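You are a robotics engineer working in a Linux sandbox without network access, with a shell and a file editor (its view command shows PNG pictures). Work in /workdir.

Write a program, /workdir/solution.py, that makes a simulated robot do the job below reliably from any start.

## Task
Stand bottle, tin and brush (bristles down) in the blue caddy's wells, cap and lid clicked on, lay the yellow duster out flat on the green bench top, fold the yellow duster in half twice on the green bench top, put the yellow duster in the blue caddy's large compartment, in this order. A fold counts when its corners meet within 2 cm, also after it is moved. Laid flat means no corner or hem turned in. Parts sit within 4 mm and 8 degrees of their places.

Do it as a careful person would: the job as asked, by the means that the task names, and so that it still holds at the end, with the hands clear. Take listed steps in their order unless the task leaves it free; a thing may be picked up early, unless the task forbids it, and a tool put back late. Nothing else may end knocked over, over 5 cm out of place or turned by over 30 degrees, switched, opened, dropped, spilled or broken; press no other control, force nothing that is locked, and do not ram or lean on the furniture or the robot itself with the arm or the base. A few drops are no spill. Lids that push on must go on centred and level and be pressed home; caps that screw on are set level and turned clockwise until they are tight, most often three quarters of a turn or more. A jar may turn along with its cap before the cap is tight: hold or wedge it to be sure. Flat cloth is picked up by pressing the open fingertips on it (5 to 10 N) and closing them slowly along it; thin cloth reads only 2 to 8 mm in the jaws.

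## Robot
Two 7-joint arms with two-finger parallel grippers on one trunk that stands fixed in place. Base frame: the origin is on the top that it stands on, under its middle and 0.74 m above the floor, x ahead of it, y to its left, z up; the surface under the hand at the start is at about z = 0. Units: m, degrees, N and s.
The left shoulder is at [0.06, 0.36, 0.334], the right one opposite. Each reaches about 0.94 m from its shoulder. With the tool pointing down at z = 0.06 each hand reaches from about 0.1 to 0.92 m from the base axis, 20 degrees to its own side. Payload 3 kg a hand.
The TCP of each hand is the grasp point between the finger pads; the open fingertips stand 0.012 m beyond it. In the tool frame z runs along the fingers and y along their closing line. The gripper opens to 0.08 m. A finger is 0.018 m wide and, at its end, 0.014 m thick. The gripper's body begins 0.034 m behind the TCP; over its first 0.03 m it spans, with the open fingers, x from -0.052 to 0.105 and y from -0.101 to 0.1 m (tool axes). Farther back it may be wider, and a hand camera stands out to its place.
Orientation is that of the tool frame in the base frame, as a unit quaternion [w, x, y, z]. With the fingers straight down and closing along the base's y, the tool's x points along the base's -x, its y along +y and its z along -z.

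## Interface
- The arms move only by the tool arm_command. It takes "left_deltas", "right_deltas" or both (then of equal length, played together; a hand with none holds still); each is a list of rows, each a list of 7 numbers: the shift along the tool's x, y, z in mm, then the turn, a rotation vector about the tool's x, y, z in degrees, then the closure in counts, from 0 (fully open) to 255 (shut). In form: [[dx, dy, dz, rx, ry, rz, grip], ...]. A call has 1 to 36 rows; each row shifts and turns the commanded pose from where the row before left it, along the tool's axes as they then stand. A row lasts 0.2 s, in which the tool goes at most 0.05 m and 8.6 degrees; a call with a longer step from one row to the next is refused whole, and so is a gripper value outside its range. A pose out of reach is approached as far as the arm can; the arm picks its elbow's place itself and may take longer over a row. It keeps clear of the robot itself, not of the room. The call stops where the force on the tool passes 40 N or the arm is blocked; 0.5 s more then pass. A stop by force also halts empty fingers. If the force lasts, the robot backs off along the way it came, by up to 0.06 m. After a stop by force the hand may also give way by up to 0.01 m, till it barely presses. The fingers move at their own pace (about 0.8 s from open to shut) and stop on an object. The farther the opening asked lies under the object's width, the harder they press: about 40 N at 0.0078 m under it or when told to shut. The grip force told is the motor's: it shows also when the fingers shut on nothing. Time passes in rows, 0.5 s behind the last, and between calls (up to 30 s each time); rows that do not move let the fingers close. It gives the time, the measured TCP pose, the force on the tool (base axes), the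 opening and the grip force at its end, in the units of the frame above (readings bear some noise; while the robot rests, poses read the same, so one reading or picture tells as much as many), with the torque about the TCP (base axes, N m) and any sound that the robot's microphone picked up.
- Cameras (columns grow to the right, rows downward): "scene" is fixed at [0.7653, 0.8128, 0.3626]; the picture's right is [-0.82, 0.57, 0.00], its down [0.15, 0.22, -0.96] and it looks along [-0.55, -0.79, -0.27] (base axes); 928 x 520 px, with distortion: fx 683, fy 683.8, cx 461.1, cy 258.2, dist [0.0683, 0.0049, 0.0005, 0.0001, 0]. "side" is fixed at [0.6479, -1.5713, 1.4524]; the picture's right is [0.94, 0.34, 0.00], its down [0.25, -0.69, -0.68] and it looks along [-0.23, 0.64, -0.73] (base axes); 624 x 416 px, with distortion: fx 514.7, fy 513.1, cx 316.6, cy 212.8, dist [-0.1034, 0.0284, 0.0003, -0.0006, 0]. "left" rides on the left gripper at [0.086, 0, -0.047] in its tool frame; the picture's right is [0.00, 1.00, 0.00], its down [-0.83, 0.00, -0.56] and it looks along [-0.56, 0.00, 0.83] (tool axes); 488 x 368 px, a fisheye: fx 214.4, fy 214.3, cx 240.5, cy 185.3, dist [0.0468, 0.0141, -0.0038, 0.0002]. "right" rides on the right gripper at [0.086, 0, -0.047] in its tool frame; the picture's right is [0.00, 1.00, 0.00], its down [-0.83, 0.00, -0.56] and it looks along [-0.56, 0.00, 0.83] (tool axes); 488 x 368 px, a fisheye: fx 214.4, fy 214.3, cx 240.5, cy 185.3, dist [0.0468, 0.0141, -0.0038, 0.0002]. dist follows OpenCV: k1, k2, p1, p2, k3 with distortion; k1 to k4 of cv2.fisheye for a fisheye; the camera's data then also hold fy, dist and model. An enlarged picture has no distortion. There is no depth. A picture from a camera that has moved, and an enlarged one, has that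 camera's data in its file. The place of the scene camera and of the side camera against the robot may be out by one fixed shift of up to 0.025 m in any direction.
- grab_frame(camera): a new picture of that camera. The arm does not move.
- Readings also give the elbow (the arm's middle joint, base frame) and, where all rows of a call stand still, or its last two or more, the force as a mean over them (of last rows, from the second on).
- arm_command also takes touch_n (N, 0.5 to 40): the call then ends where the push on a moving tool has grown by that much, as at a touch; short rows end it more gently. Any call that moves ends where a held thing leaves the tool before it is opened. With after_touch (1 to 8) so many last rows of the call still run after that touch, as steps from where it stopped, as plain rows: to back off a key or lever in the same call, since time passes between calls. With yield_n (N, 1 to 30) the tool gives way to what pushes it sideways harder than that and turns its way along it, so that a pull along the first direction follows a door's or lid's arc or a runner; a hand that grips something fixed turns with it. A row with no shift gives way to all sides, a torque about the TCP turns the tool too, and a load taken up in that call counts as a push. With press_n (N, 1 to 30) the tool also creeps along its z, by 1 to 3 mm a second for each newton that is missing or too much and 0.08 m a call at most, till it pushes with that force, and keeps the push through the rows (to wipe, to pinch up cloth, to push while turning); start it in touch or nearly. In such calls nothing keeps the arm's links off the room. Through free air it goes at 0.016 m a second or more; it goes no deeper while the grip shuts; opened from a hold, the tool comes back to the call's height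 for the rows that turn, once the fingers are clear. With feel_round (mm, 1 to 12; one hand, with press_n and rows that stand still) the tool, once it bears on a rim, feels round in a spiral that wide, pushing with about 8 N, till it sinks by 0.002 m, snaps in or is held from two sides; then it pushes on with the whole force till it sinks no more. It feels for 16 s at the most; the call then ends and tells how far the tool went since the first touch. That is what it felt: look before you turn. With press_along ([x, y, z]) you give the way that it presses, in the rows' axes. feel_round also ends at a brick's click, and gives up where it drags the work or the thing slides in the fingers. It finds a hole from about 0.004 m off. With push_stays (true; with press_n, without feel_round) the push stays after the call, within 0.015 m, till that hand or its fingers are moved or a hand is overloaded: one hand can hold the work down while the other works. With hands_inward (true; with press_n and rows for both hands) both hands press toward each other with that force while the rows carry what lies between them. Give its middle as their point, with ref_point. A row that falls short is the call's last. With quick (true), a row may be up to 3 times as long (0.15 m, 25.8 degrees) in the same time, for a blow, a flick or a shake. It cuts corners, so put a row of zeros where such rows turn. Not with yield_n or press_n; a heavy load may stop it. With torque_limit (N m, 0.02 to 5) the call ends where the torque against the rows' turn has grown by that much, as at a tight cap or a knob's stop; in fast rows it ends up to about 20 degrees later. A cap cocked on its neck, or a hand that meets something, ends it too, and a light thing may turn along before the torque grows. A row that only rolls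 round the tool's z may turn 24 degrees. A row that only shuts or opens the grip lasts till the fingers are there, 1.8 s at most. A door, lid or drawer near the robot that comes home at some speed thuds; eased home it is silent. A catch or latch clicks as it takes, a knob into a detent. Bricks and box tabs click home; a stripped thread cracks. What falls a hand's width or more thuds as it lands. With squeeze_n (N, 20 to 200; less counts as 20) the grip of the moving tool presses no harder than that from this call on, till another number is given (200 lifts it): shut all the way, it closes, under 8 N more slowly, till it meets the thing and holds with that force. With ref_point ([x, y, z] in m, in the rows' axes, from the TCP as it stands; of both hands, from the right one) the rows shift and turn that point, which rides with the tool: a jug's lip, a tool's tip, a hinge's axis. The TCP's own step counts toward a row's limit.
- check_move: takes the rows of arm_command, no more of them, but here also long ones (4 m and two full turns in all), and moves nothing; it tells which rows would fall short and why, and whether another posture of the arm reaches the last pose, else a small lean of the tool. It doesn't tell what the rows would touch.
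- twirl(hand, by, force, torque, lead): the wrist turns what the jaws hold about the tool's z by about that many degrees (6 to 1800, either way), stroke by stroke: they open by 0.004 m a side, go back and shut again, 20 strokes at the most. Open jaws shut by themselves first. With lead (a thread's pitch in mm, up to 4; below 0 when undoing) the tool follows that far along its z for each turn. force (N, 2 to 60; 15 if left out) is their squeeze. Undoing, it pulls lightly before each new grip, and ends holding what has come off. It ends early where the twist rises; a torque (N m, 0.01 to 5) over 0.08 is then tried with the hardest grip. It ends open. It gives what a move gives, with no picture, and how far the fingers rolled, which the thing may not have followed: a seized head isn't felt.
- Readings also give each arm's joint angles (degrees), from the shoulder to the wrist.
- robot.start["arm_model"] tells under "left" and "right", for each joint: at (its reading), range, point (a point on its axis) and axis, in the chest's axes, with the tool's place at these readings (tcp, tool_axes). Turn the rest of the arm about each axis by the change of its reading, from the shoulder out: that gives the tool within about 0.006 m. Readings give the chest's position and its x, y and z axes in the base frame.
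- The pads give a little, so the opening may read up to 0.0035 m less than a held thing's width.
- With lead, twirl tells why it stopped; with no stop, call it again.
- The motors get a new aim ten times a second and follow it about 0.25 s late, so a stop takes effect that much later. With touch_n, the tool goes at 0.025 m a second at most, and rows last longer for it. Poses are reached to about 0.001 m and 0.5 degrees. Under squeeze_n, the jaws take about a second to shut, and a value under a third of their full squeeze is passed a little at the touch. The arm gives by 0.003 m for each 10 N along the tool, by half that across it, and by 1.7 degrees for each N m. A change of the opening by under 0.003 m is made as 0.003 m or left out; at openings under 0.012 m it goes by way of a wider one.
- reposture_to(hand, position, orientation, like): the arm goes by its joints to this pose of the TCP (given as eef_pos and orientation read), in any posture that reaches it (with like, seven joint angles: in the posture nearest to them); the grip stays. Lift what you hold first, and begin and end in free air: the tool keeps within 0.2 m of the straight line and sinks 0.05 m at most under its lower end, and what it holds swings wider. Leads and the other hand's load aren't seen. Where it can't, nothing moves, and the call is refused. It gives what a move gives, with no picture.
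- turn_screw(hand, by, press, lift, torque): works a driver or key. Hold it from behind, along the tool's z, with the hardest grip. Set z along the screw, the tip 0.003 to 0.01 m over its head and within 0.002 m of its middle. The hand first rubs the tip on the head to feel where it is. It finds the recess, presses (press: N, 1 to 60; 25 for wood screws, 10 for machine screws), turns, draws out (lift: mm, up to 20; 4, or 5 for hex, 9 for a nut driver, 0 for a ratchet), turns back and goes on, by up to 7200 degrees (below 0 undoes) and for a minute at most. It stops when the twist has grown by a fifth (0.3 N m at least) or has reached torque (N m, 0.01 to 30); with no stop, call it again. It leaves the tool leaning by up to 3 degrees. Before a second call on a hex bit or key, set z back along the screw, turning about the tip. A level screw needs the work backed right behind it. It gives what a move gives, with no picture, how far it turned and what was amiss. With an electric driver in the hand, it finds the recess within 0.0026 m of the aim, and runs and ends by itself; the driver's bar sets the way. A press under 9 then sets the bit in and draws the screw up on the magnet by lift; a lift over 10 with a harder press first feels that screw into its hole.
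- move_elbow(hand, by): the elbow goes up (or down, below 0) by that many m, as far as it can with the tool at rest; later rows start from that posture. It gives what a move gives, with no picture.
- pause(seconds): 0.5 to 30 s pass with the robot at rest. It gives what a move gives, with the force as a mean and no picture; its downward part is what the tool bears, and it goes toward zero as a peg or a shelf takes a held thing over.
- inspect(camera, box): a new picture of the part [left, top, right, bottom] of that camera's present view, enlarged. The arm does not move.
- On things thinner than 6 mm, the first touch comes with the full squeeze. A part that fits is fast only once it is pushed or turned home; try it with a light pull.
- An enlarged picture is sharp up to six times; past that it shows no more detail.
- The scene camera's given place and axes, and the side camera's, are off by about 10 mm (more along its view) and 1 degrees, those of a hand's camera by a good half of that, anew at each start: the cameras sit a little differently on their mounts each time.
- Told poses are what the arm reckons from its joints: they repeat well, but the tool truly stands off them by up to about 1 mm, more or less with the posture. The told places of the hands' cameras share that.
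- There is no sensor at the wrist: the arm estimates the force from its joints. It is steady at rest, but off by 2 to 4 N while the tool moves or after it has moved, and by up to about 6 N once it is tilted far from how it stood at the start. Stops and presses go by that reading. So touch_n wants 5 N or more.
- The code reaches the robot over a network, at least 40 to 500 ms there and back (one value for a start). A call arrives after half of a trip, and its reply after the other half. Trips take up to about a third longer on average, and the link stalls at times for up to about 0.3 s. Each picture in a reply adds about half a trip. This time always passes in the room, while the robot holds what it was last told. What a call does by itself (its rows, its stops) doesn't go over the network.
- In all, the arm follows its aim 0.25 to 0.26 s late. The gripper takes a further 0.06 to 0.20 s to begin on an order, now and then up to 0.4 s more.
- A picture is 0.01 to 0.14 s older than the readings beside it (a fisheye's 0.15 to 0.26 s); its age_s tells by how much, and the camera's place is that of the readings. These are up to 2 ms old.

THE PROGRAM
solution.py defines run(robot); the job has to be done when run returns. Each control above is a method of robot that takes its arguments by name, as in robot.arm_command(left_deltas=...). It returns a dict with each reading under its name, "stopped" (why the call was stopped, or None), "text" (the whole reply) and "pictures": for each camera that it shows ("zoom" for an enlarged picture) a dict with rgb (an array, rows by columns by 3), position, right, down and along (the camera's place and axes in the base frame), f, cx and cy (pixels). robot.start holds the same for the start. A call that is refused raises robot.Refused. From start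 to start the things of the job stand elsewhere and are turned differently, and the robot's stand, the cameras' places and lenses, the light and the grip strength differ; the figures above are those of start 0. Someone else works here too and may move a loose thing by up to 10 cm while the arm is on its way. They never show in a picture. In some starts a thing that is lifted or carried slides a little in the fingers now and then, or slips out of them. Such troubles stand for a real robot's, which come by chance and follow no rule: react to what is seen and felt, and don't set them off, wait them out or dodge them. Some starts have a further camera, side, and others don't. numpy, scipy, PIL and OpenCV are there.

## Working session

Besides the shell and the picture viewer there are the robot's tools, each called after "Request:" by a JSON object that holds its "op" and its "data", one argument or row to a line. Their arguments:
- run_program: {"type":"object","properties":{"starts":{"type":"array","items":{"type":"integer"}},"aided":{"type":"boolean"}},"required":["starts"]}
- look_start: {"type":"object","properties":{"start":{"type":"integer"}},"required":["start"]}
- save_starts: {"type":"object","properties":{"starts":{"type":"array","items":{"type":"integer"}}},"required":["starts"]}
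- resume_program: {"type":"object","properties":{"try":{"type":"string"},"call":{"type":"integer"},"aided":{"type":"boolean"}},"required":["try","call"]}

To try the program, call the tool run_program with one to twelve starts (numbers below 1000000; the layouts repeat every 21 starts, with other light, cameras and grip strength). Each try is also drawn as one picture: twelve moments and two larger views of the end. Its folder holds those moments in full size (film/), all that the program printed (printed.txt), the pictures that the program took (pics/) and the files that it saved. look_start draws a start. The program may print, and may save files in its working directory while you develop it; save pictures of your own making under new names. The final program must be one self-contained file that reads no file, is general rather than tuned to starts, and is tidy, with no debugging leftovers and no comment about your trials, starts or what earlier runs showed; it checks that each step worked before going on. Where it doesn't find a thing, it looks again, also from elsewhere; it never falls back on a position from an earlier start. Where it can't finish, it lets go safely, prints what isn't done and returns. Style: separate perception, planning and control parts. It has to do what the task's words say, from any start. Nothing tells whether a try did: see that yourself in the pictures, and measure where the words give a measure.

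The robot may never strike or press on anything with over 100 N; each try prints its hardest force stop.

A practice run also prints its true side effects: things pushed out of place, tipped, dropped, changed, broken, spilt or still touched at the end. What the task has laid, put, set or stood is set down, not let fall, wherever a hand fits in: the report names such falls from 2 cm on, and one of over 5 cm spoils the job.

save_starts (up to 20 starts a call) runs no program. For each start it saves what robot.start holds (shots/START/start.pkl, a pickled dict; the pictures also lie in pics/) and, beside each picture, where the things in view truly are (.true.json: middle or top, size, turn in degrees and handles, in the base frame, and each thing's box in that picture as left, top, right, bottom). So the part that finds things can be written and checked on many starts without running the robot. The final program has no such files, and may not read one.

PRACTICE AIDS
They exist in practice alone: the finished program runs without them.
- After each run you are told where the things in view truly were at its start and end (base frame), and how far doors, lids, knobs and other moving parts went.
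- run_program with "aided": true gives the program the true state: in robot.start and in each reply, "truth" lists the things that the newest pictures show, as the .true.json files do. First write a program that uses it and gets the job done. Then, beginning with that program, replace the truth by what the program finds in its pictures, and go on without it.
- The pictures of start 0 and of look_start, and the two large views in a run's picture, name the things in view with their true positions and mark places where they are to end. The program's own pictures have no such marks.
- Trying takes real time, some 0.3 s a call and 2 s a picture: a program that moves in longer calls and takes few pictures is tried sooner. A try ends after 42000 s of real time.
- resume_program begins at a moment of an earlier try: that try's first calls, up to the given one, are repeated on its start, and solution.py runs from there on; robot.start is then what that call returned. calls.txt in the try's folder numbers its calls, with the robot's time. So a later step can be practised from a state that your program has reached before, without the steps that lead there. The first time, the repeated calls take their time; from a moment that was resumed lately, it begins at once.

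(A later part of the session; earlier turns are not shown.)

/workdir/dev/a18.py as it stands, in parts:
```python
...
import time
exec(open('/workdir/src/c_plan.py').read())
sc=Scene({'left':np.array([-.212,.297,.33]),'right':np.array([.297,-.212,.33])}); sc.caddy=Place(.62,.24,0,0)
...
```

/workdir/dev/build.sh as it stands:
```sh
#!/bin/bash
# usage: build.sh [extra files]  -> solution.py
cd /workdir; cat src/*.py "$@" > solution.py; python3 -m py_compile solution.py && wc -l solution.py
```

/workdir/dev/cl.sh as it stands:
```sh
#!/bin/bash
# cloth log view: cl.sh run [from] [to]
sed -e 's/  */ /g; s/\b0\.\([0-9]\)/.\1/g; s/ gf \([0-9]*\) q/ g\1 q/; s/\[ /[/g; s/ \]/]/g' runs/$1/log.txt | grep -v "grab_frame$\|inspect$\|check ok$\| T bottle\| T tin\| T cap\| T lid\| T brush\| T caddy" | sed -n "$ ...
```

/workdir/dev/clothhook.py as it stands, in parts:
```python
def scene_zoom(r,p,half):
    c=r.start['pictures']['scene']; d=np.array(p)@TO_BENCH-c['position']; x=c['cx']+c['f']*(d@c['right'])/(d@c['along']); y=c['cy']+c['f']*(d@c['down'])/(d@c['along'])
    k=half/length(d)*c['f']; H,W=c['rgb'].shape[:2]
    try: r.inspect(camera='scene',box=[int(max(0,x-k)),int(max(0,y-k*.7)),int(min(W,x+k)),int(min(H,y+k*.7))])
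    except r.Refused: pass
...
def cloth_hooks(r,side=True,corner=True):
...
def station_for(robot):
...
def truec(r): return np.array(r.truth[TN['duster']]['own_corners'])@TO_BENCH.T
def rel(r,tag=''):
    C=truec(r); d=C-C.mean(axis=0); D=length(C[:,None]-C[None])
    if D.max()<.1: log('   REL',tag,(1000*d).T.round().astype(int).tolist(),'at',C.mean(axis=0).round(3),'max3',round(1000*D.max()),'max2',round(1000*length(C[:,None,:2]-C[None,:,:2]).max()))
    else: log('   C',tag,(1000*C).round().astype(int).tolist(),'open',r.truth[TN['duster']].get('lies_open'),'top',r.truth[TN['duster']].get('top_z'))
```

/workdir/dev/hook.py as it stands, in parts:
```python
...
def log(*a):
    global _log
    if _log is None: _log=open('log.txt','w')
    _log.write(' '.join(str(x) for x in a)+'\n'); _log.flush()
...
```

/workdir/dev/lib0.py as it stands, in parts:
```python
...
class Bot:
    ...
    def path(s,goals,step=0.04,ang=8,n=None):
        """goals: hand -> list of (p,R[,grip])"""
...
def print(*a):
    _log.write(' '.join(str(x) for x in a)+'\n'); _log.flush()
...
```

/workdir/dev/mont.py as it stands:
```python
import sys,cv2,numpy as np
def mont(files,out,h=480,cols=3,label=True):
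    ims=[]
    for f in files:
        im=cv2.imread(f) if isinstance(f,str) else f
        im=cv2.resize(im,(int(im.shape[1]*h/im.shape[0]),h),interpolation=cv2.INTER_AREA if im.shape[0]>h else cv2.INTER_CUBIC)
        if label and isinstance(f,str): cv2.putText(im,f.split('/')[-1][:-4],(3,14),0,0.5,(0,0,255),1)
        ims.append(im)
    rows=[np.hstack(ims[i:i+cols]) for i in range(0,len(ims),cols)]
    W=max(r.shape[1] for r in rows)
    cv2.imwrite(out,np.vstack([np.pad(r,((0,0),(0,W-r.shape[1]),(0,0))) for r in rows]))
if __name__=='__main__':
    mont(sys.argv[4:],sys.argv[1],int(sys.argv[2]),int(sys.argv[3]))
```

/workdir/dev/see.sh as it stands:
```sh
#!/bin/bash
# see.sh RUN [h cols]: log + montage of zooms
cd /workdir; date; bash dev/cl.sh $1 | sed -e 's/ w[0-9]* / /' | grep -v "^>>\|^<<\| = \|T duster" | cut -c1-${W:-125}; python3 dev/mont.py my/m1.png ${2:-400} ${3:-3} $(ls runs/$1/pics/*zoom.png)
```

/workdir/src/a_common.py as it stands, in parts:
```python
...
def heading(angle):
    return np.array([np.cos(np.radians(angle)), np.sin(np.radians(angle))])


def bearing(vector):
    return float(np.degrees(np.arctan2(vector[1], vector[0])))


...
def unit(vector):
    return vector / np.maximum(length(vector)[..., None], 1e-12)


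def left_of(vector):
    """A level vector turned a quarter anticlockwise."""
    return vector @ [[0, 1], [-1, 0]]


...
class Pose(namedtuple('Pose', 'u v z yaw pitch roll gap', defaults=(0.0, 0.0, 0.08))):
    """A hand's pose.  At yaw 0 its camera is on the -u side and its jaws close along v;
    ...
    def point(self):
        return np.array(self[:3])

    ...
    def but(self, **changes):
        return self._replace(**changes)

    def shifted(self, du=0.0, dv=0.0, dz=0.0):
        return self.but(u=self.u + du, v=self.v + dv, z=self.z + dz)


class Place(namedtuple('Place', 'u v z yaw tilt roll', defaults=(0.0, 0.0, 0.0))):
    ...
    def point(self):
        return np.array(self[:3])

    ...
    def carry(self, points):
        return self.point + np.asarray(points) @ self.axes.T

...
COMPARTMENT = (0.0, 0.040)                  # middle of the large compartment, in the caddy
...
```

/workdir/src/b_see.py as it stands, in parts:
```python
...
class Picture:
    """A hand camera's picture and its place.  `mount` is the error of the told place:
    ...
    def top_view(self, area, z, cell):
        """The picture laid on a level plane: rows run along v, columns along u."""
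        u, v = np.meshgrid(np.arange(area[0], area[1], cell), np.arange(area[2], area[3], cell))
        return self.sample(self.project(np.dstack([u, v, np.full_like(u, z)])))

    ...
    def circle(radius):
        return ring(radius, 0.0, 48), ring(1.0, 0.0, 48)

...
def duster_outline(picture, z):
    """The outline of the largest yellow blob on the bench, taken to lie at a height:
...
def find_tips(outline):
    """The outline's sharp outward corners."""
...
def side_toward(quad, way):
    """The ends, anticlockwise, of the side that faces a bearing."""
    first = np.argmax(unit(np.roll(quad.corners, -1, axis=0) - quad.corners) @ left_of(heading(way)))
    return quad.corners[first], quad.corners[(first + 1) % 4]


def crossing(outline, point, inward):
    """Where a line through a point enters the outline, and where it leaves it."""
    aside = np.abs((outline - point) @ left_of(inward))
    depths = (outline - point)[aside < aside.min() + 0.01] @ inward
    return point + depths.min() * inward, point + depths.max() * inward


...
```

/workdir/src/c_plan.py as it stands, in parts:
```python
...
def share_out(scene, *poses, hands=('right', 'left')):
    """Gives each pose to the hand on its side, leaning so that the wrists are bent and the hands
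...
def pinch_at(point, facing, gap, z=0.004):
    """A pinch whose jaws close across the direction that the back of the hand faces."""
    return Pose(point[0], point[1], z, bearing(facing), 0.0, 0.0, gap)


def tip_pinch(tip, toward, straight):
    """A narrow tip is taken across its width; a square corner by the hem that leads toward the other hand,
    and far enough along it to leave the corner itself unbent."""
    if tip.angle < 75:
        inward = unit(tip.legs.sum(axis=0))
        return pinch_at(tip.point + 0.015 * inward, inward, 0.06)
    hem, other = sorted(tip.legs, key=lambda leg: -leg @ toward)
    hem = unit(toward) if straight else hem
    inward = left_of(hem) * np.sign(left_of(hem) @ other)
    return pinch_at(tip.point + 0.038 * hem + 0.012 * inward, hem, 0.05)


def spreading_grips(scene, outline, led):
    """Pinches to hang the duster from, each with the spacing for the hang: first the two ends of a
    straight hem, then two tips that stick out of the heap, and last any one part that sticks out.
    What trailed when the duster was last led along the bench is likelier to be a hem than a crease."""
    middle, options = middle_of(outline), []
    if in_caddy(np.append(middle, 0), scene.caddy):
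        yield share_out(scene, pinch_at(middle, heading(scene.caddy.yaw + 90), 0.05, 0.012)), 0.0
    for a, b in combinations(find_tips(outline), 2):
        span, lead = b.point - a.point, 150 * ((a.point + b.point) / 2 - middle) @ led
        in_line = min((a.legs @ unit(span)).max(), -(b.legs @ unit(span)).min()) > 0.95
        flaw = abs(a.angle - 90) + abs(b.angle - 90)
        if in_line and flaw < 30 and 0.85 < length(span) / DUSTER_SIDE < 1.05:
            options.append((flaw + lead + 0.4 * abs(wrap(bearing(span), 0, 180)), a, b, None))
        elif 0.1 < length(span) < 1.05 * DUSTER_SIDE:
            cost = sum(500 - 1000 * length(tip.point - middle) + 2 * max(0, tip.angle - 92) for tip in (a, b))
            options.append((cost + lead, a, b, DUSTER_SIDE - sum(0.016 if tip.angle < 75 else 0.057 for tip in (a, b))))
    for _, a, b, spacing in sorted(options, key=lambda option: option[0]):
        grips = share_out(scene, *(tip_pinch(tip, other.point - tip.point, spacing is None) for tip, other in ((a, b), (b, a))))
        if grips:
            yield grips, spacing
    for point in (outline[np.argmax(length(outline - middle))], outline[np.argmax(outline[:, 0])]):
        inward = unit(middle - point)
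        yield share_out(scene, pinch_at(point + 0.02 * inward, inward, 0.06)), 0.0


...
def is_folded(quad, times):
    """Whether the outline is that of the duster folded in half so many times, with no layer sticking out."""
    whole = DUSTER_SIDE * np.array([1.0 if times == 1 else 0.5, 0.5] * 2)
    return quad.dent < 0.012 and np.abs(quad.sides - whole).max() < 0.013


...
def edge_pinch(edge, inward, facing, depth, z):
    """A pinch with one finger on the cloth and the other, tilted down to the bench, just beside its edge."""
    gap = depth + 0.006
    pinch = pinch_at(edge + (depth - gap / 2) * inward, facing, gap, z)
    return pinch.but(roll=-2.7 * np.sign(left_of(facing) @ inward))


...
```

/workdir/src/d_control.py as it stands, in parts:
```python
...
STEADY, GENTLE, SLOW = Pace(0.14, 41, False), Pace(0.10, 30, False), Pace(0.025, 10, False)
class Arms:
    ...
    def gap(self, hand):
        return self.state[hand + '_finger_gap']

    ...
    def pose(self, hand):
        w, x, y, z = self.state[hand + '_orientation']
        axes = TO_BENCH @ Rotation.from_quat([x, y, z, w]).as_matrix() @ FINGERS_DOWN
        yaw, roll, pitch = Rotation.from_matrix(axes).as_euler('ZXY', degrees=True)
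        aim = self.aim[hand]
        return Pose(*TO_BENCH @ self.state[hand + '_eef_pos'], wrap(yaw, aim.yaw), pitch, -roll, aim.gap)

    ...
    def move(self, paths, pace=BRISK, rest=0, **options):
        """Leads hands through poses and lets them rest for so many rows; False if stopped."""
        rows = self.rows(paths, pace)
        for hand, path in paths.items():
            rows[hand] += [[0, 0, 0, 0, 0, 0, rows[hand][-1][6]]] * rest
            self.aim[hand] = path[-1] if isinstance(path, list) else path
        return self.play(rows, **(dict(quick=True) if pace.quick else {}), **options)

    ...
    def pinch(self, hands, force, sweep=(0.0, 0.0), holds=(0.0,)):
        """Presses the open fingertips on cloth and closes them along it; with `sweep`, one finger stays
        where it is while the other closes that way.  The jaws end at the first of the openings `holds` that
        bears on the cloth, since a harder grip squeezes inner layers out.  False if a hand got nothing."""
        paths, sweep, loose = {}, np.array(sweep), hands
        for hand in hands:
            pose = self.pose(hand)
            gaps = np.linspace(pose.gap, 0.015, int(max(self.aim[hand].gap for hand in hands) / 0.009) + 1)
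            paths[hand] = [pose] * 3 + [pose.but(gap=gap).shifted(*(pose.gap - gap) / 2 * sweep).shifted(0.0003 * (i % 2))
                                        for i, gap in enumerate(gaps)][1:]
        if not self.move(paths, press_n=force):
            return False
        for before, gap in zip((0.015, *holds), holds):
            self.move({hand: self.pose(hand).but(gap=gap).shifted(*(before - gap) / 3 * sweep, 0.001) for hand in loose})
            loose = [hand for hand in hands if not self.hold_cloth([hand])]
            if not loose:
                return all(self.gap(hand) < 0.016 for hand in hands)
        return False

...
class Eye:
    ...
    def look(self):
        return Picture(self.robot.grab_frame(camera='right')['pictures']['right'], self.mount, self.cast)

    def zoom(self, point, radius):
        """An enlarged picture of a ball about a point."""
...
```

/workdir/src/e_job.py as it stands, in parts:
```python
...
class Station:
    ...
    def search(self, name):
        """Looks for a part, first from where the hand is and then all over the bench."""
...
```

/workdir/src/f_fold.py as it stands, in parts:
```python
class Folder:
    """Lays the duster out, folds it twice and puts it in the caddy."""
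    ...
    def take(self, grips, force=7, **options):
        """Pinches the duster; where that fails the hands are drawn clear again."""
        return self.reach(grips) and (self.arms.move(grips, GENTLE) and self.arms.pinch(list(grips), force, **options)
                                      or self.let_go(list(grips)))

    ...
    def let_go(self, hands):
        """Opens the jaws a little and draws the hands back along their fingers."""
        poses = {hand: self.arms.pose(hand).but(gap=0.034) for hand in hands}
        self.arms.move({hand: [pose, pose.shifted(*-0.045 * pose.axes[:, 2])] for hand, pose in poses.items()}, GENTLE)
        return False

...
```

View /workdir/my/m1.png

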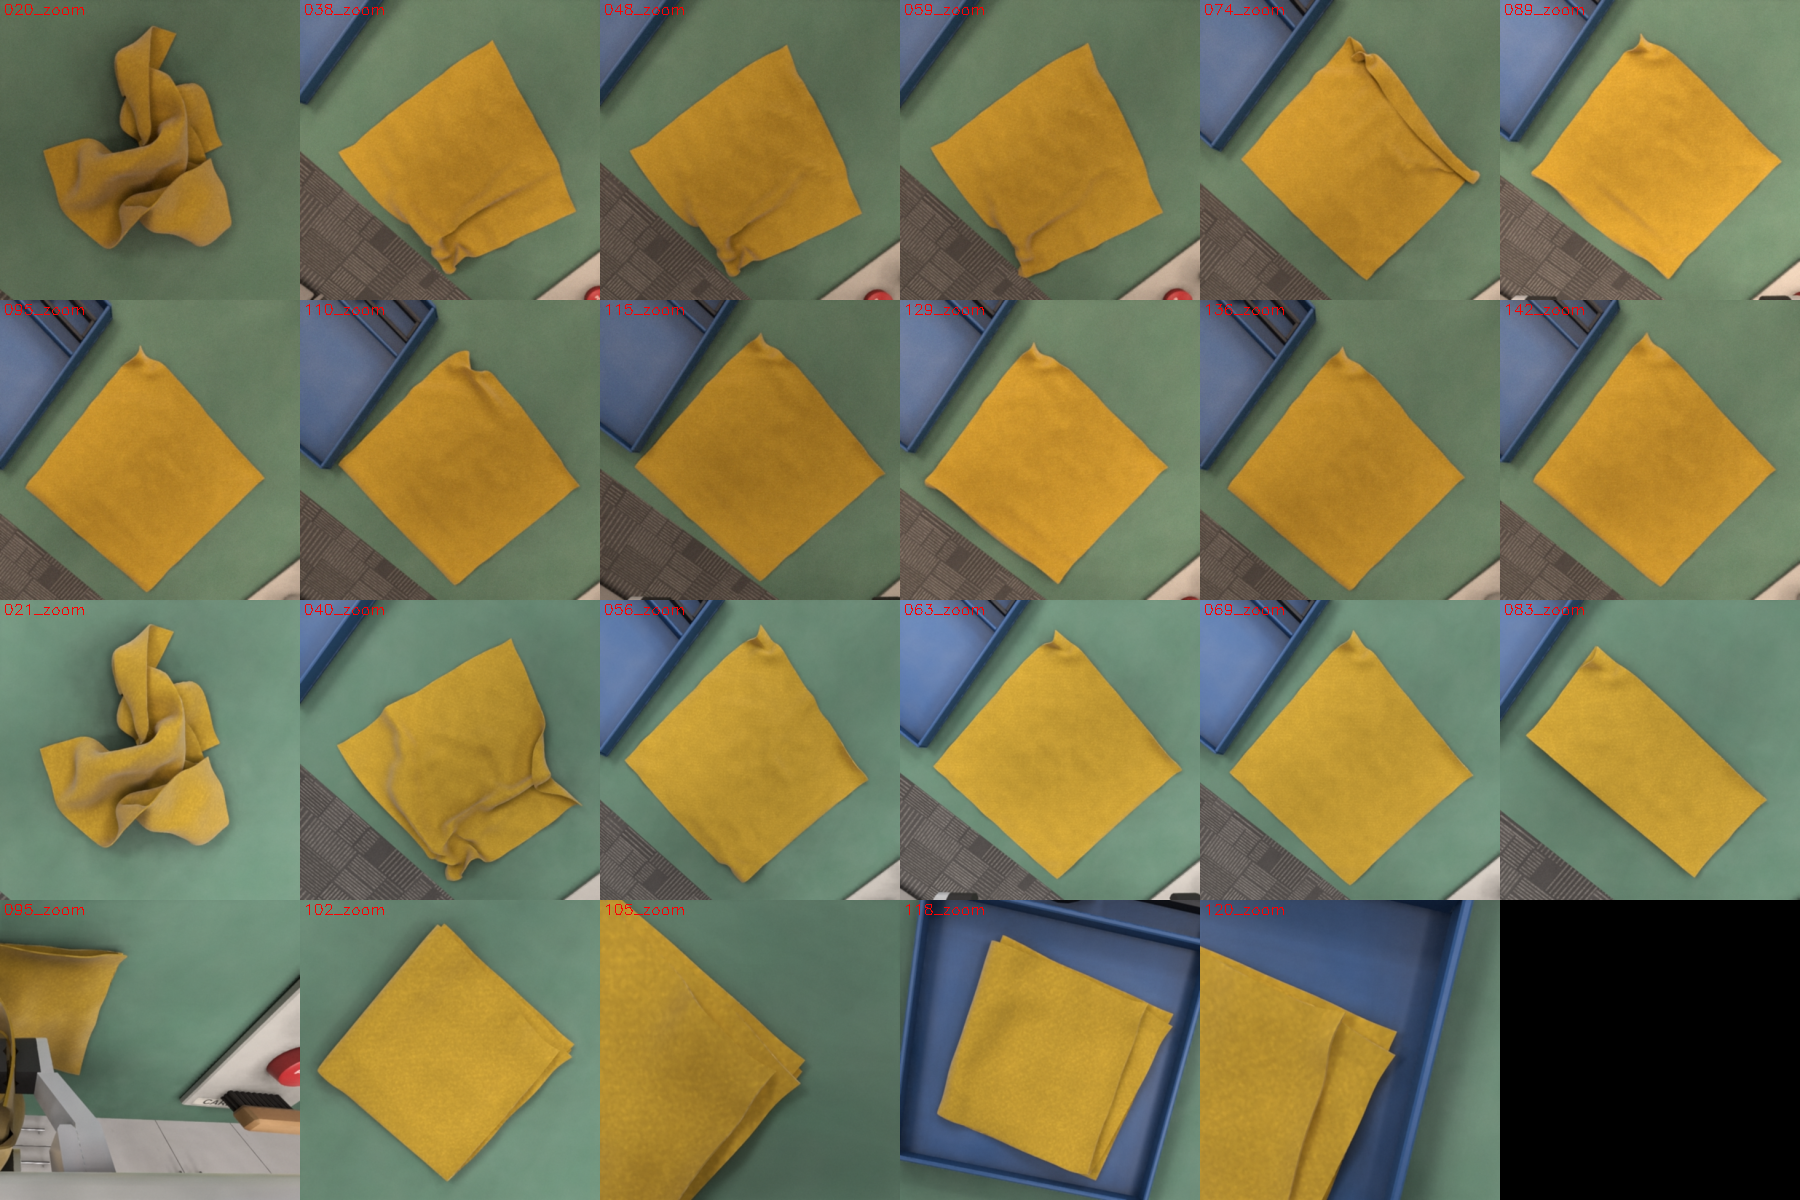

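```bash
cd /workdir
python3 - <<'EOF'
import re,glob
for d in ['057_start10','057_start11','060_start12','060_start13','061_start12','061_start13','068_start14','068_start15']:
    L=open(f'runs/{d}/log.txt').read().split('\n'); print('==',d)
    for i,l in enumerate(L):
        if l.startswith('>> spread'):
            j=next((k for k in range(i,len(L)) if L[k].startswith('<< spread')),len(L)-1)
            if 'True' not in L[j]: continue
            t=next(k for k in range(i,j) if L[k].startswith('<< take'))
            tk=next(L[k] for k in range(i,j) if L[k].startswith('>> take'))
            P=re.findall(r'(right|left):\(([^)]*)\)',tk); P={h[0]:[round(float(x),3) for x in v.split(',')] for h,v in P}
            g=[re.search(r' ([lr]) \[.*gap ([\d.]+) gf (-?\d+)',x) for x in L[t:j]]; g=[m.groups() for m in g if m][:2]
            c=next((L[k] for k in range(j,len(L)) if L[k].startswith('   C ')),'')
            print(' ',[(h,P[h][0],P[h][1],round(P[h][3]),round(P[h][4]),a,b) for h,a,b in g if h in P],re.sub(r' +','',c)[1:75])
EOF
```

```text
== 057_start10
  [('l', 0.324, 0.302, -121, -5, '0.0024', '42'), ('r', 0.328, 0.164, 107, 10, '0.0018', '42')] [[460,419,1],[464,133,1],[169,128,1],[175,410,3]]open0.94top0.017
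  [('l', 0.209, 0.141, 1, 5, '0.0024', '42'), ('r', 0.42, 0.146, 181, -15, '0.0021', '41')] [[473,394,1],[464,105,1],[176,110,1],[180,393,1]]open0.95top0.015
== 057_start11
  [('l', 0.325, 0.303, -120, -5, '0.0024', '30'), ('r', 0.33, 0.164, 107, 10, '0.002', '6')] [[459,408,1],[470,145,1],[175,127,1],[175,409,4]]open0.93top0.022
  [('l', 0.216, 0.143, 3, 5, '0.0027', '4'), ('r', 0.428, 0.156, 183, -15, '0.0024', '30')] [[481,366,1],[459,101,1],[175,126,12],[186,374,1]]open0.87top0.024
  [('l', 0.227, 0.358, -1, 5, '0.0024', '30'), ('r', 0.439, 0.353, 179, 0, '0.0095', '27')] [[462,416,6],[453,123,1],[158,134,1],[177,415,1]]open0.97top0.015
  [('l', 0.2, 0.146, -2, 5, '0.0024', '30'), ('r', 0.412, 0.139, 178, -15, '0.0024', '30')] [[469,395,1],[464,109,1],[177,108,5],[173,380,1]]open0.94top0.015
  [('l', 0.216, 0.406, 2, 5, '0.0027', '5'), ('r', 0.427, 0.415, 182, 0, '0.0027', '8')] [[465,421,2],[469,163,1],[172,158,1],[178,414,1]]open0.92top0.015
  [('l', 0.215, 0.126, 1, 5, '0.0031', '30'), ('r', 0.43, 0.13, 181, -15, '0.0031', '30')] [[473,366,1],[455,125,1],[177,139,1],[177,366,1]]open0.84top0.019
  [('l', 0.22, 0.352, 0, 5, '0.0024', '30'), ('r', 0.432, 0.351, 180, 0, '0.0024', '30')] [[465,421,4],[456,146,1],[173,163,1],[177,414,1]]open0.89top0.018
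  [('l', 0.214, 0.125, -3, 5, '0.0088', '30'), ('r', 0.408, 0.117, 177, -15, '0.002', '5')] [[470,383,1],[453,134,1],[188,124,1],[173,366,1]]open0.88top0.021
  [('l', 0.215, 0.353, 4, 5, '0.0027', '7'), ('r', 0.43, 0.367, 184, 0, '0.0024', '27')] [[465,419,1],[459,165,1],[175,162,1],[177,413,1]]open0.88top0.015
  [('l', 0.211, 0.129, 0, 5, '0.0037', '11'), ('r', 0.423, 0.13, 180, -15, '0.0037', '30')] [[475,365,1],[448,123,1],[182,139,2],[177,361,1]]open0.85top0.019
  [('l', 0.219, 0.348, 1, 5, '0.0024', '29'), ('r', 0.433, 0.351, 181, 0, '0.0024', '30')] 
== 060_start12
  [('l', 0.324, 0.303, -121, -5, '0.0024', '28'), ('r', 0.326, 0.162, 70, 10, '0.0021', '4')] [[465,106,1],[442,385,1],[158,359,2],[180,99,16]]open0.91top0.022
  [('l', 0.217, 0.107, 3, 5, '0.0033', '4'), ('r', 0.422, 0.118, 183, -15, '0.0024', '28')] [[462,98,7],[432,336,1],[151,368,1],[182,85,11]]open0.93top0.017
  [('l', 0.22, 0.096, 3, 5, '0.0027', '28'), ('r', 0.421, 0.107, 183, -15, '0.0024', '28')] [[455,81,7],[445,329,1],[163,373,1],[185,86,13]]open0.92top0.019
  [('l', 0.178, 0.329, -86, 15, '0.0024', '28'), ('r', 0.192, 0.123, 94, 10, '0.0024', '28')] [[469,384,4],[192,336,1],[180,101,1],[434,105,20]]open0.92top0.02
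  [('l', 0.186, 0.317, -90, 15, '0.0024', '28'), ('r', 0.183, 0.114, 50, 15, '0.0024', '28')] [[152,390,5],[219,129,2],[441,107,1],[444,372,16]]open0.91top0.018
  [('l', 0.43, 0.365, -100, 0, '0.0024', '28'), ('r', 0.423, 0.113, 156, 15, '0.0027', '28')] [[177,343,1],[453,342,25],[456,134,2],[182,98,18]]open0.83top0.025
  [('l', 0.208, 0.342, -2, 5, '0.0024', '28'), ('r', 0.419, 0.336, 178, 0, '0.0024', '28')] [[190,58,5],[467,95,1],[444,359,1],[151,317,1]]open0.93top0.01
== 060_start13
  [('l', 0.323, 0.3, -121, -5, '0.0032', '10'), ('r', 0.328, 0.162, 107, 10, '0.0018', '42')] [[454,105,15],[437,385,1],[142,370,1],[184,83,6]]open0.96top0.017
  [('l', 0.421, 0.369, -88, 0, '0.0026', '15'), ('r', 0.443, 0.106, 159, 15, '0.002', '11')] [[449,117,1],[173,110,19],[165,382,3],[458,356,11]]open0.87top0.022
== 061_start12
  [('l', 0.324, 0.302, -122, -5, '0.0021', '28'), ('r', 0.328, 0.164, 107, 10, '0.0018', '26')] [[456,416,1],[455,134,1],[160,129,1],[171,412,6]]open0.94top0.017
== 061_start13
  [('l', 0.323, 0.301, -121, -5, '0.0028', '42'), ('r', 0.326, 0.161, 71, 10, '0.0018', '42')] [[457,404,1],[431,129,1],[136,151,1],[200,412,12]]open0.92top0.021
  [('l', 0.179, 0.112, -4, 5, '0.0022', '42'), ('r', 0.389, 0.098, 176, 15, '0.0022', '42')] [[471,390,3],[461,100,6],[174,105,6],[196,385,18]]open0.98top0.018
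== 068_start14
  [('l', 0.311, 0.282, -121, -5, '0.0032', '22'), ('r', 0.327, 0.164, 71, 10, '0.002', '22')] [[435,407,1],[369,126,1],[92,204,2],[170,443,1]]open0.86top0.033
  [('l', 0.416, 0.359, -105, 0, '0.0028', '4'), ('r', 0.362, 0.156, 75, 10, '0.0032', '22')] [[175,124,7],[441,144,13],[479,370,1],[183,371,2]]open0.86top0.024
  [('l', 0.221, 0.36, 0, 5, '0.0024', '22'), ('r', 0.439, 0.359, 180, 0, '0.0024', '22')] [[168,129,7],[453,143,14],[462,414,3],[171,410,2]]open0.96top0.018
  [('l', 0.204, 0.1, 2, 5, '0.002', '22'), ('r', 0.415, 0.108, 182, -15, '0.0032', '22')] [[177,115,11],[445,102,1],[503,368,1],[208,400,1]]open0.96top0.019
  [('l', 0.245, 0.423, -6, 5, '0.0024', '22'), ('r', 0.462, 0.402, 174, 0, '0.0024', '22')] [[173,130,10],[456,138,10],[465,416,1],[173,407,1]]open0.95top0.017
== 068_start15
  [('l', 0.312, 0.282, -121, -5, '0.0028', '42'), ('r', 0.326, 0.164, 70, 10, '0.0017', '41')] [[440,389,1],[357,121,1],[132,202,25],[187,430,1]]open0.74top0.029
  [('l', 0.415, 0.357, -107, 0, '0.0025', '42'), ('r', 0.355, 0.164, 73, 10, '0.0028', '42')] [[172,104,13],[446,90,20],[486,367,1],[192,381,1]]open0.95top0.02
```

```bash
cd /workdir && cat dev/offline.py | head -40; cat > dev/c1.py <<'EOF'
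import sys; sys.path.insert(0,'/workdir/dev')
import glob,json,pickle,numpy as np,cv2
from PIL import Image
G={}; exec(''.join(open(f).read() for f in sorted(glob.glob('/workdir/src/*.py'))),G); globals().update(G)
def pic(path,k):
    mount,cast,caddy,_=pickle.load(open(f'/workdir/my/station{k}.pkl','rb'))
    d=json.load(open(path[:-4]+'.json')); d=d.get('camera',d); d['rgb']=np.array(Image.open(path).convert('RGB')); return Picture(d,mount,cast)
if __name__=='__main__':
    out=[]
    for run in ['057_start10','061_start12','061_start13','068_start14','068_start15']:
        p=pic(sorted(glob.glob(f'/workdir/runs/{run}/pics/*zoom.png'))[3],int(run.split('start')[1])); o=duster_outline(p,.002)
        area=(.12,.40,.10,.36); im=np.ascontiguousarray(p.top_view(area,.002,.0005).astype(np.uint8)); px=lambda q: tuple(int(x) for x in (q-[area[0],area[2]])/.0005)
        print(run)
        for t in find_tips(o):
            print('  ',t.point.round(3),round(t.angle),[round(bearing(l)) for l in t.legs]); cv2.circle(im,px(t.point),4,(255,0,0),-1)
            for l in t.legs: cv2.line(im,px(t.point),px(t.point+.023*l),(255,0,0),1)
        for c in ([.322,.148],[.218,.187],[.221,.206],[.343,.308]): cv2.circle(im,px(np.array(c)),3,(0,0,255),-1)
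        out.append(im[::-1])
    Image.fromarray(np.hstack([out[0],out[3],out[4]])).save('/workdir/my/m1.png')
EOF
python3 dev/c1.py
```

```text
import sys,json,pickle; sys.path.insert(0,'/workdir/dev')
from mont import mont
for f in ('a_common','b_see'): exec(open(f'/workdir/src/{f}.py').read())
np.set_printoptions(precision=4,suppress=True,linewidth=200)
def data(path):
    d=json.load(open(path[:-4]+'.json')); d['rgb']=cv2.imread(path)[:,:,::-1].copy(); return d
def draw(p,P,scale=2,col=(0,0,255),im=None):
    if im is None: im=cv2.resize(p.rgb[:,:,::-1].astype(np.uint8),None,fx=scale,fy=scale,interpolation=cv2.INTER_CUBIC)
    for x,y in p.project(P):
        if abs(x)<3000 and abs(y)<3000: cv2.circle(im,(int((x+.5)*scale*16-8),int((y+.5)*scale*16-8)),16,col,-1,cv2.LINE_AA,4)
    return im
import glob,os
def picof(run,call):
    calls=[int(l.split()[0]) for l in open(run+'/calls.txt') if 'inspect' in l or 'grab' in l]
    files=[f for f in sorted(glob.glob(run+'/pics/*.png')) if '/000_' not in f]
    return files[calls.index(call)]
def piccalls(run): return [int(l.split()[0]) for l in open(run+'/calls.txt') if 'inspect' in l or 'grab' in l]
def calib(run):
    k=run.split('start')[-1]; f=f'/workdir/my/mount{k}.pkl'
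    if not os.path.exists(f):
        P=[Picture(data(picof(run,c)),np.zeros(6)) for c in piccalls(run)[:7]]; cast=P[0].cast=bench_tint(P[0]); M,c,e=calibrate(P,find_caddy(P[0])); pickle.dump((M,cast),open(f,'wb'))
    return pickle.load(open(f,'rb'))
def pic(run,call): return Picture(data(picof(run,call)),*calib(run))
def outlines(q,colours,scale=2):
    im=cv2.resize(q.rgb[:,:,::-1].astype(np.uint8),None,fx=scale,fy=scale)
    for c in colours:
        for o in blobs(q.mask(c),20): cv2.polylines(im,[(o*scale+scale/2-.5).astype(np.int32)],True,(255,0,255),1)
    return im
def show(ims,h=500,cols=3,out='my/m1.png'):
    for i,im in enumerate(ims): cv2.imwrite(f'/workdir/my/o{i}.png',im)
    os.system(f'python3 /workdir/dev/mont.py {out} {h} {cols} '+' '.join(f'/workdir/my/o{i}.png' for i in range(len(ims))))
057_start10
   [0.349 0.195] 109 [138, -112]
   [0.341 0.307] 89 [149, -121]
   [0.227 0.335] 93 [-86, 7]
   [0.32  0.148] 75 [31, 107]
061_start12
   [0.349 0.195] 111 [137, -112]
   [0.341 0.307] 89 [149, -122]
   [0.226 0.335] 94 [-87, 8]
   [0.321 0.148] 76 [31, 107]
061_start13
   [0.348 0.193] 112 [138, -111]
   [0.34  0.306] 89 [150, -121]
   [0.226 0.335] 91 [-87, 5]
   [0.321 0.147] 72 [35, 107]
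068_start14
   [0.349 0.196] 112 [137, -111]
   [0.342 0.308] 88 [150, -121]
   [0.227 0.336] 93 [-86, 7]
   [0.322 0.149] 75 [33, 108]
068_start15
   [0.341 0.309] 90 [150, -121]
   [0.227 0.337] 93 [-86, 7]
   [0.321 0.15 ] 74 [33, 107]
```

View /workdir/my/m1.png

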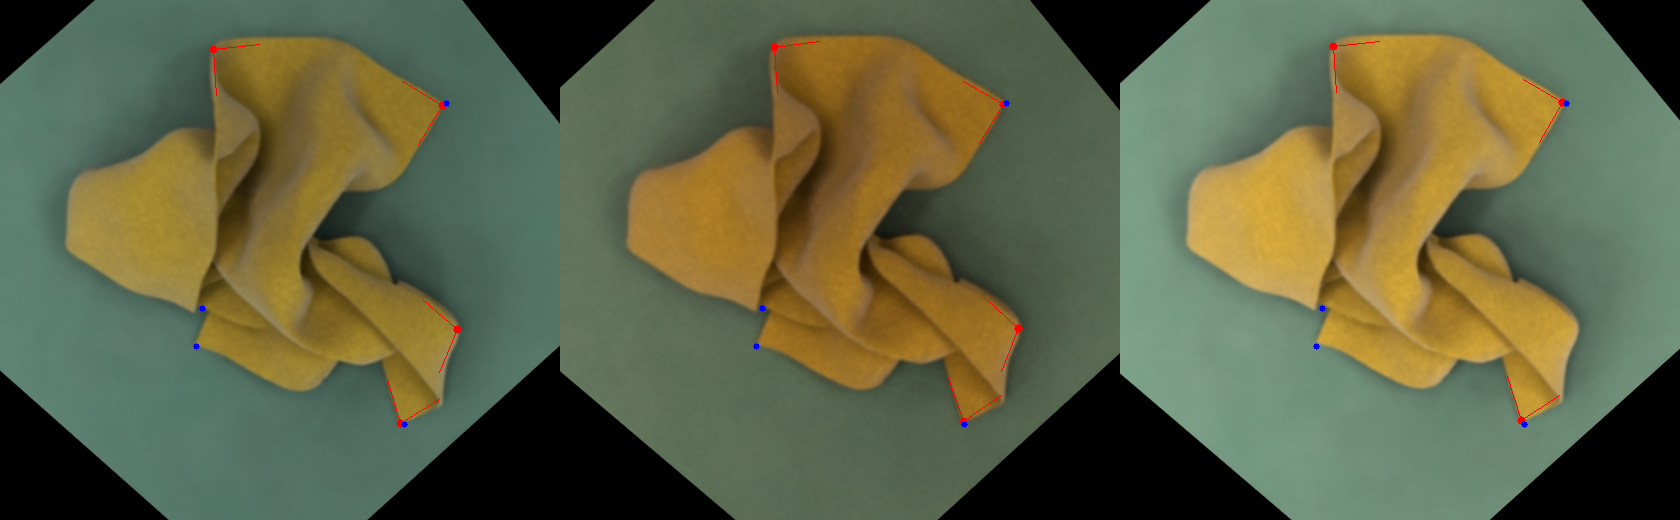

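```bash
cd /workdir && python3 - <<'EOF'
s=open('src/c_plan.py').read()
i=s.index("def tip_pinch("); j=s.index("def spreading_grips(")
s=s[:i]+'''def tip_pinch(tip, toward, straight):
    """A narrow tip is taken across its width; a corner by the hem that leads toward the other hand,
    and a little way along it where that hem runs straight from hand to hand."""
    if tip.angle < 60:
        inward = unit(tip.legs.sum(axis=0))
        return pinch_at(tip.point + 0.015 * inward, inward, 0.06)
    hem, other = sorted(tip.legs, key=lambda leg: -leg @ toward)
    hem, inset = (unit(toward), 0.04) if straight else (hem, 0.013)
    inward = left_of(hem) * np.sign(left_of(hem) @ other)
    return pinch_at(tip.point + inset * hem + 0.012 * inward, hem, 0.05)


'''+s[j:]
s=s.replace("DUSTER_SIDE - sum(0.016 if tip.angle < 75 else 0.057 for tip in (a, b))))","0.25))")
open('src/c_plan.py','w').write(s)
EOF
cat > dev/x69.py <<'EOF'
def hang_in(f,r,q,off=.5,d=.032,lean=25,prof=((.125,.175),(.115,.135),(.075,.10),(.02,.048),(0,.036))):
    A=f.arms; hems,closed=side_toward(q,0); inw=left_of(unit(closed-hems))
    edge,_=crossing(f.outline,closed-off*(closed-hems),inw)
    g=share_out(f.scene,edge_pinch(edge,inw,closed-hems,d,.009))
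    f.take(g,8,sweep=inw,holds=(.009,.0035)); f.eye.zoom(A.pose('right').point,.05); rel(r,'shut')
    p=A.pose('right'); cad=f.scene.caddy; w=heading(cad.yaw); end=cad.carry([COMPARTMENT[0]+.055,COMPARTMENT[1]+(.5-off)*.148,0])[:2]
    Q=lambda s,z,l=lean: Pose(*(end-s*w),z,cad.yaw+90,5,-l,p.gap)
    A.move({'right':[p.shifted(.004).but(z=.03),p.shifted(.03).but(z=.10),Q(.27,.175,lean/2),Q(*prof[0])]},STEADY,rest=2); scene_zoom(r,A.pose('right').point+[0,0,-.07],.13); rel(r,'hang')
    A.move({'right':[Q(*x) for x in prof[1:]]},GENTLE); rel(r,'s'); f.let_go(['right'])
def run(robot):
    try:
        r,st=station_for(robot); cloth_hooks(r,False,False); f=Folder(st); A=f.arms
        q=f.look(.009,truec(r)[:,:2].mean(axis=0)+(.07,.07))
        hang_in(f,r,q); f.look(.012,np.array([.62,.28])); scene_zoom(r,[.62,.28,.02],.13)
    except Exception: log(traceback.format_exc()); print('crash')
EOF
bash dev/build.sh dev/hook.py dev/clothhook.py dev/x69.py
```

```text
1632 solution.py
```

Request:
{"op": "resume_program", "data": {
  "try": "057_start10",
  "call": 69,
  "aided": true
}}

```text
start 10: the program ran to its end; ended at 151 s after 21 calls; force stops 0; side effects: none; picture: runs/069_start10/film.png
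truly, at the start (base frame, m): spray bottle middle [0.02, 0.147, 0.051], turned 135.0 degrees; polish tin middle [0.105, 0.183, 0.025], turned 135.0 degrees; grille brush middle [0.208, 0.286, 0.025], turned 135.0 degrees; teal cap middle [0.078, 0.104, 0.02], turned 135.0 degrees; red lid middle [0.161, 0.239, 0.014], turned 135.0 degrees; yellow duster middle [0.354, -0.015, 0.019], its own corners [[0.332, -0.123, 0.001], [0.287, -0.022, 0.001], [0.302, -0.011, 0.013], [0.46, -0.025, 0.001]], 25% lying open; green bench top top [0.248, -0.177, 0.0], turned 135.0 degrees; blue caddy's large compartment top [0.636, -0.24, 0.004], turned 135.0 degrees; blue caddy middle [0.608, -0.269, 0.013], turned 135.0 degrees
truly, at the end (base frame, m): spray bottle middle [0.02, 0.147, 0.051], turned 135.0 degrees; polish tin middle [0.105, 0.183, 0.025], turned 135.0 degrees; grille brush middle [0.208, 0.286, 0.025], turned 135.0 degrees; teal cap middle [0.078, 0.104, 0.02], turned 135.0 degrees; red lid middle [0.161, 0.239, 0.014], turned 135.0 degrees; yellow duster middle [0.346, 0.024, 0.004], its own corners [[0.248, 0.021, 0.014], [0.244, 0.027, 0.007], [0.248, 0.029, 0.002], [0.25, 0.024, 0.002]], 26% lying open; green bench top top [0.248, -0.177, 0.0], turned 135.0 degrees; blue caddy's large compartment top [0.636, -0.24, 0.004], turned 135.0 degrees; care kit board middle [0.126, 0.204, 0.004], turned 135.0 degrees
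```

```bash
cd /workdir && W=90 bash dev/see.sh 069_start10 300 5 | grep -v " l \[" | tail -14
```

```text
 #8 t134.9 r [.2898 .2635 .0156] [89.3 4.8 -2.6] F [0. -2. 3.] gap .014 g2 q [47 28 -1 136
 STOP stopped in row 7 (right hand): the held thing left the tool; the commanded pose is n
 #9 t136.7 r [.2922 .2667 .0601] [89.5 4.8 -2.6] F [-1. -0. -0.] gap .0339 g0 q [48 21 -2 
 REL shut [[3, -4, -2, 3], [-3, -1, 3, 1], [8, 1, -4, -4]] at [.157 .193 .006] max3 14 max
 #11 t140.9 r [.5487 .2796 .1746] [90.1 5.3 -25.1] F [-0. -1. 0.] gap .0339 g0 q [20 22 -8
 REL hang [[3, -4, -2, 3], [-3, -1, 3, 1], [8, 1, -4, -4]] at [.157 .193 .006] max3 14 max
 #13 t144.0 r [.6743 .2792 .0365] [89.9 4.7 -24.8] F [-1. -0. 1.] gap .0339 g0 q [12 48 -1
 REL s [[3, -4, -2, 3], [-3, -1, 3, 1], [8, 1, -4, -4]] at [.157 .193 .006] max3 14 max2 8
 #14 t145.4 r [.6928 .2837 .0769] [89.9 4.7 -24.8] F [-1. -1. 1.] gap .0339 g0 q [11 46 -1
 #15 t147.4 r [.6083 .3439 .3261] [101.7 20. -.2] F [-0. -2. 2.] gap .0801 g0 q [31 28 -15
 #16 t148.3 swing r [.6073 .3435 .3259] [101.7 20. -.2] F [-1. -2. -1.] gap .0801 g0 q [31
 #18 t150.9 r [.1848 .3094 .3245] [135.2 20. .5] F [-1. -1. 2.] gap .0801 g0 q [55 8 6 107
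 REL [[3, -4, -2, 3], [-3, -1, 3, 1], [8, 1, -4, -4]] at [.157 .193 .006] max3 14 max2 8
 QUAD [[.154, .192], [.303, .193], [.301, .336], [.158, .337]] sides [149. 143. 143. 145.]
```

View /workdir/my/m1.png

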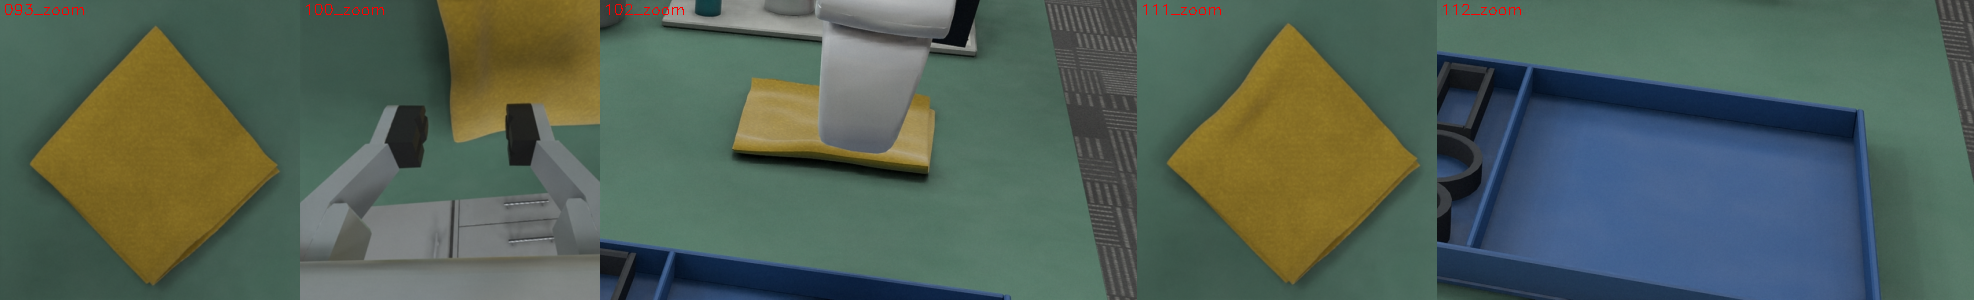

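```bash
cd /workdir && bash dev/cl.sh 068_start15 | grep -B6 -A6 "held thing" | sed -e 's/ w[0-9]* / /; s/ q \[.*//' | cut -c1-110; python3 - <<'EOF'
p='src/d_control.py'; s=open(p).read()
s=s.replace("""        if not self.move(paths, press_n=force):
            return False
""","""        self.move(paths, press_n=force)
        if max(self.gap(hand) for hand in hands) > 0.02:
            return False
""")
open(p,'w').write(s)
EOF
bash dev/build.sh dev/hook.py dev/clothhook.py dev/x69.py
```

```text
 T duster [[.175, .193, .01], [.462, .204, .019], [.47, .201, .001], [.173, .197, .002]] open .53 .02
 #68 t136.5 l [.4452 .3287 .0141] [-89.2 -4.7 2.6] F [2. -3. 8.] gap .0146 g0
 #68 t136.5 r [.441 .2165 .0146] [91.1 4.6 -2.4] F [2. -0. 8.] gap .0146 g0
 T duster [[.18, .194, .01], [.436, .209, .033], [.437, .212, .013], [.179, .197, .002]] open .47 .033
 #69 t138.2 l [.4403 .3286 .0147] [-89. -5.1 2.8] F [-0. -2. 2.] gap .0078 g25
 #69 t138.2 r [.4361 .2167 .0152] [90.9 4.8 -2.5] F [-3. -1. 0.] gap .0039 g5
 STOP stopped in row 1 (right hand): the held thing left the tool; the commanded pose is now the measured 
 T duster [[.18, .194, .01], [.438, .209, .033], [.436, .214, .018], [.178, .197, .002]] open .46 .033
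 #70 t139.2 r [.4346 .2164 .0155] [90.9 4.8 -2.5] F [-1. -1. -0.] gap .0039 g6
 T duster [[.18, .194, .01], [.436, .209, .034], [.434, .214, .018], [.178, .197, .002]] open .46 .034
<< take True
 = strip_end [] [[.1735 .2133] [.1691 .3284]]
>> lift_end (., {left:(.4404, .3287, .0147, -89.0263, -5.0541, 2.7680, .0035), right:(.4346, .2164, .0155, 90.
1633 solution.py
```

Request:
{"op": "resume_program", "data": {
  "try": "057_start10",
  "call": 69,
  "aided": true
}}

```text
start 10: the program ran to its end; ended at 149 s after 19 calls; force stops 0; side effects: none; picture: runs/070_start10/film.png
truly, at the start (base frame, m): spray bottle middle [0.02, 0.147, 0.051], turned 135.0 degrees; polish tin middle [0.105, 0.183, 0.025], turned 135.0 degrees; grille brush middle [0.208, 0.286, 0.025], turned 135.0 degrees; teal cap middle [0.078, 0.104, 0.02], turned 135.0 degrees; red lid middle [0.161, 0.239, 0.014], turned 135.0 degrees; yellow duster middle [0.354, -0.015, 0.019], its own corners [[0.332, -0.123, 0.001], [0.287, -0.022, 0.001], [0.302, -0.011, 0.013], [0.46, -0.025, 0.001]], 25% lying open; green bench top top [0.248, -0.177, 0.0], turned 135.0 degrees; blue caddy's large compartment top [0.636, -0.24, 0.004], turned 135.0 degrees; blue caddy middle [0.608, -0.269, 0.013], turned 135.0 degrees
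truly, at the end (base frame, m): spray bottle middle [0.02, 0.147, 0.051], turned 135.0 degrees; polish tin middle [0.105, 0.183, 0.025], turned 135.0 degrees; grille brush middle [0.208, 0.286, 0.025], turned 135.0 degrees; teal cap middle [0.078, 0.104, 0.02], turned 135.0 degrees; red lid middle [0.161, 0.239, 0.014], turned 135.0 degrees; yellow duster middle [0.614, -0.213, 0.018], its own corners [[0.547, -0.239, 0.015], [0.536, -0.113, 0.021], [0.539, -0.116, 0.001], [0.535, -0.23, 0.008]], 27% lying open; green bench top top [0.248, -0.177, 0.0], turned 135.0 degrees; blue caddy's large compartment top [0.636, -0.24, 0.004], turned 135.0 degrees; blue caddy middle [0.608, -0.269, 0.013], turned 135.0 degrees; care kit board middle [0.126, 0.204, 0.004], turned 135.0 degrees
```

```bash
cd /workdir && W=90 bash dev/see.sh 070_start10 300 5 | grep -v " l \[" | tail -14
```

```text
 #8 t135.2 r [.288 .2638 .0158] [89.7 4.7 -2.4] F [1. -2. 1.] gap .014 g1 q [48 28 -1 136 
 STOP stopped in row 7 (right hand): the held thing left the tool; the commanded pose is n
 #9 t136.5 r [.2863 .2631 .0162] [89.7 4.7 -2.4] F [-0. -1. 0.] gap .0109 g20 q [48 28 -1 
 REL shut [[3, -3, -2, 3], [-3, -1, 4, 0], [7, 1, -4, -4]] at [.164 .193 .006] max3 14 max
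 #11 t139.8 r [.4815 .2798 .1752] [90.1 5.1 -19.3] F [-0. -4. 0.] gap .0105 g7 q [28 16 -8
 STOP stopped in row 13 (right hand): the held thing left the tool; the commanded pose is 
 C hang [[469, 220, 41], [390, 294, 4], [393, 298, 1], [494, 226, 19]] open .11 top .182
 #13 t143.5 r [.6744 .2791 .0359] [89.9 4.9 -25.] F [-0. -0. -0.] gap .0095 g7 q [11 48 -9
 C s [[556, 218, 15], [460, 300, 21], [463, 299, 1], [541, 216, 8]] open .26 top .055
 #14 t145.3 r [.6931 .2833 .0769] [89.9 4.9 -25.] F [-1. -1. 0.] gap .0347 g0 q [10 46 -9 
 #15 t147.3 r [.6067 .3435 .3263] [102. 20.1 -.2] F [-1. -1. 0.] gap .0801 g0 q [30 27 -14
 #16 t148.2 swing r [.6081 .3437 .3261] [102. 20.1 -.2] F [-1. -1. 0.] gap .0801 g0 q [30 
 C [[556, 218, 15], [459, 299, 21], [463, 299, 1], [541, 216, 8]] open .27 top .055
 QUAD [[.455, .297], [.686, .211], [.677, .311], [.481, .34]] sides [246. 100. 198. 50.] d
```

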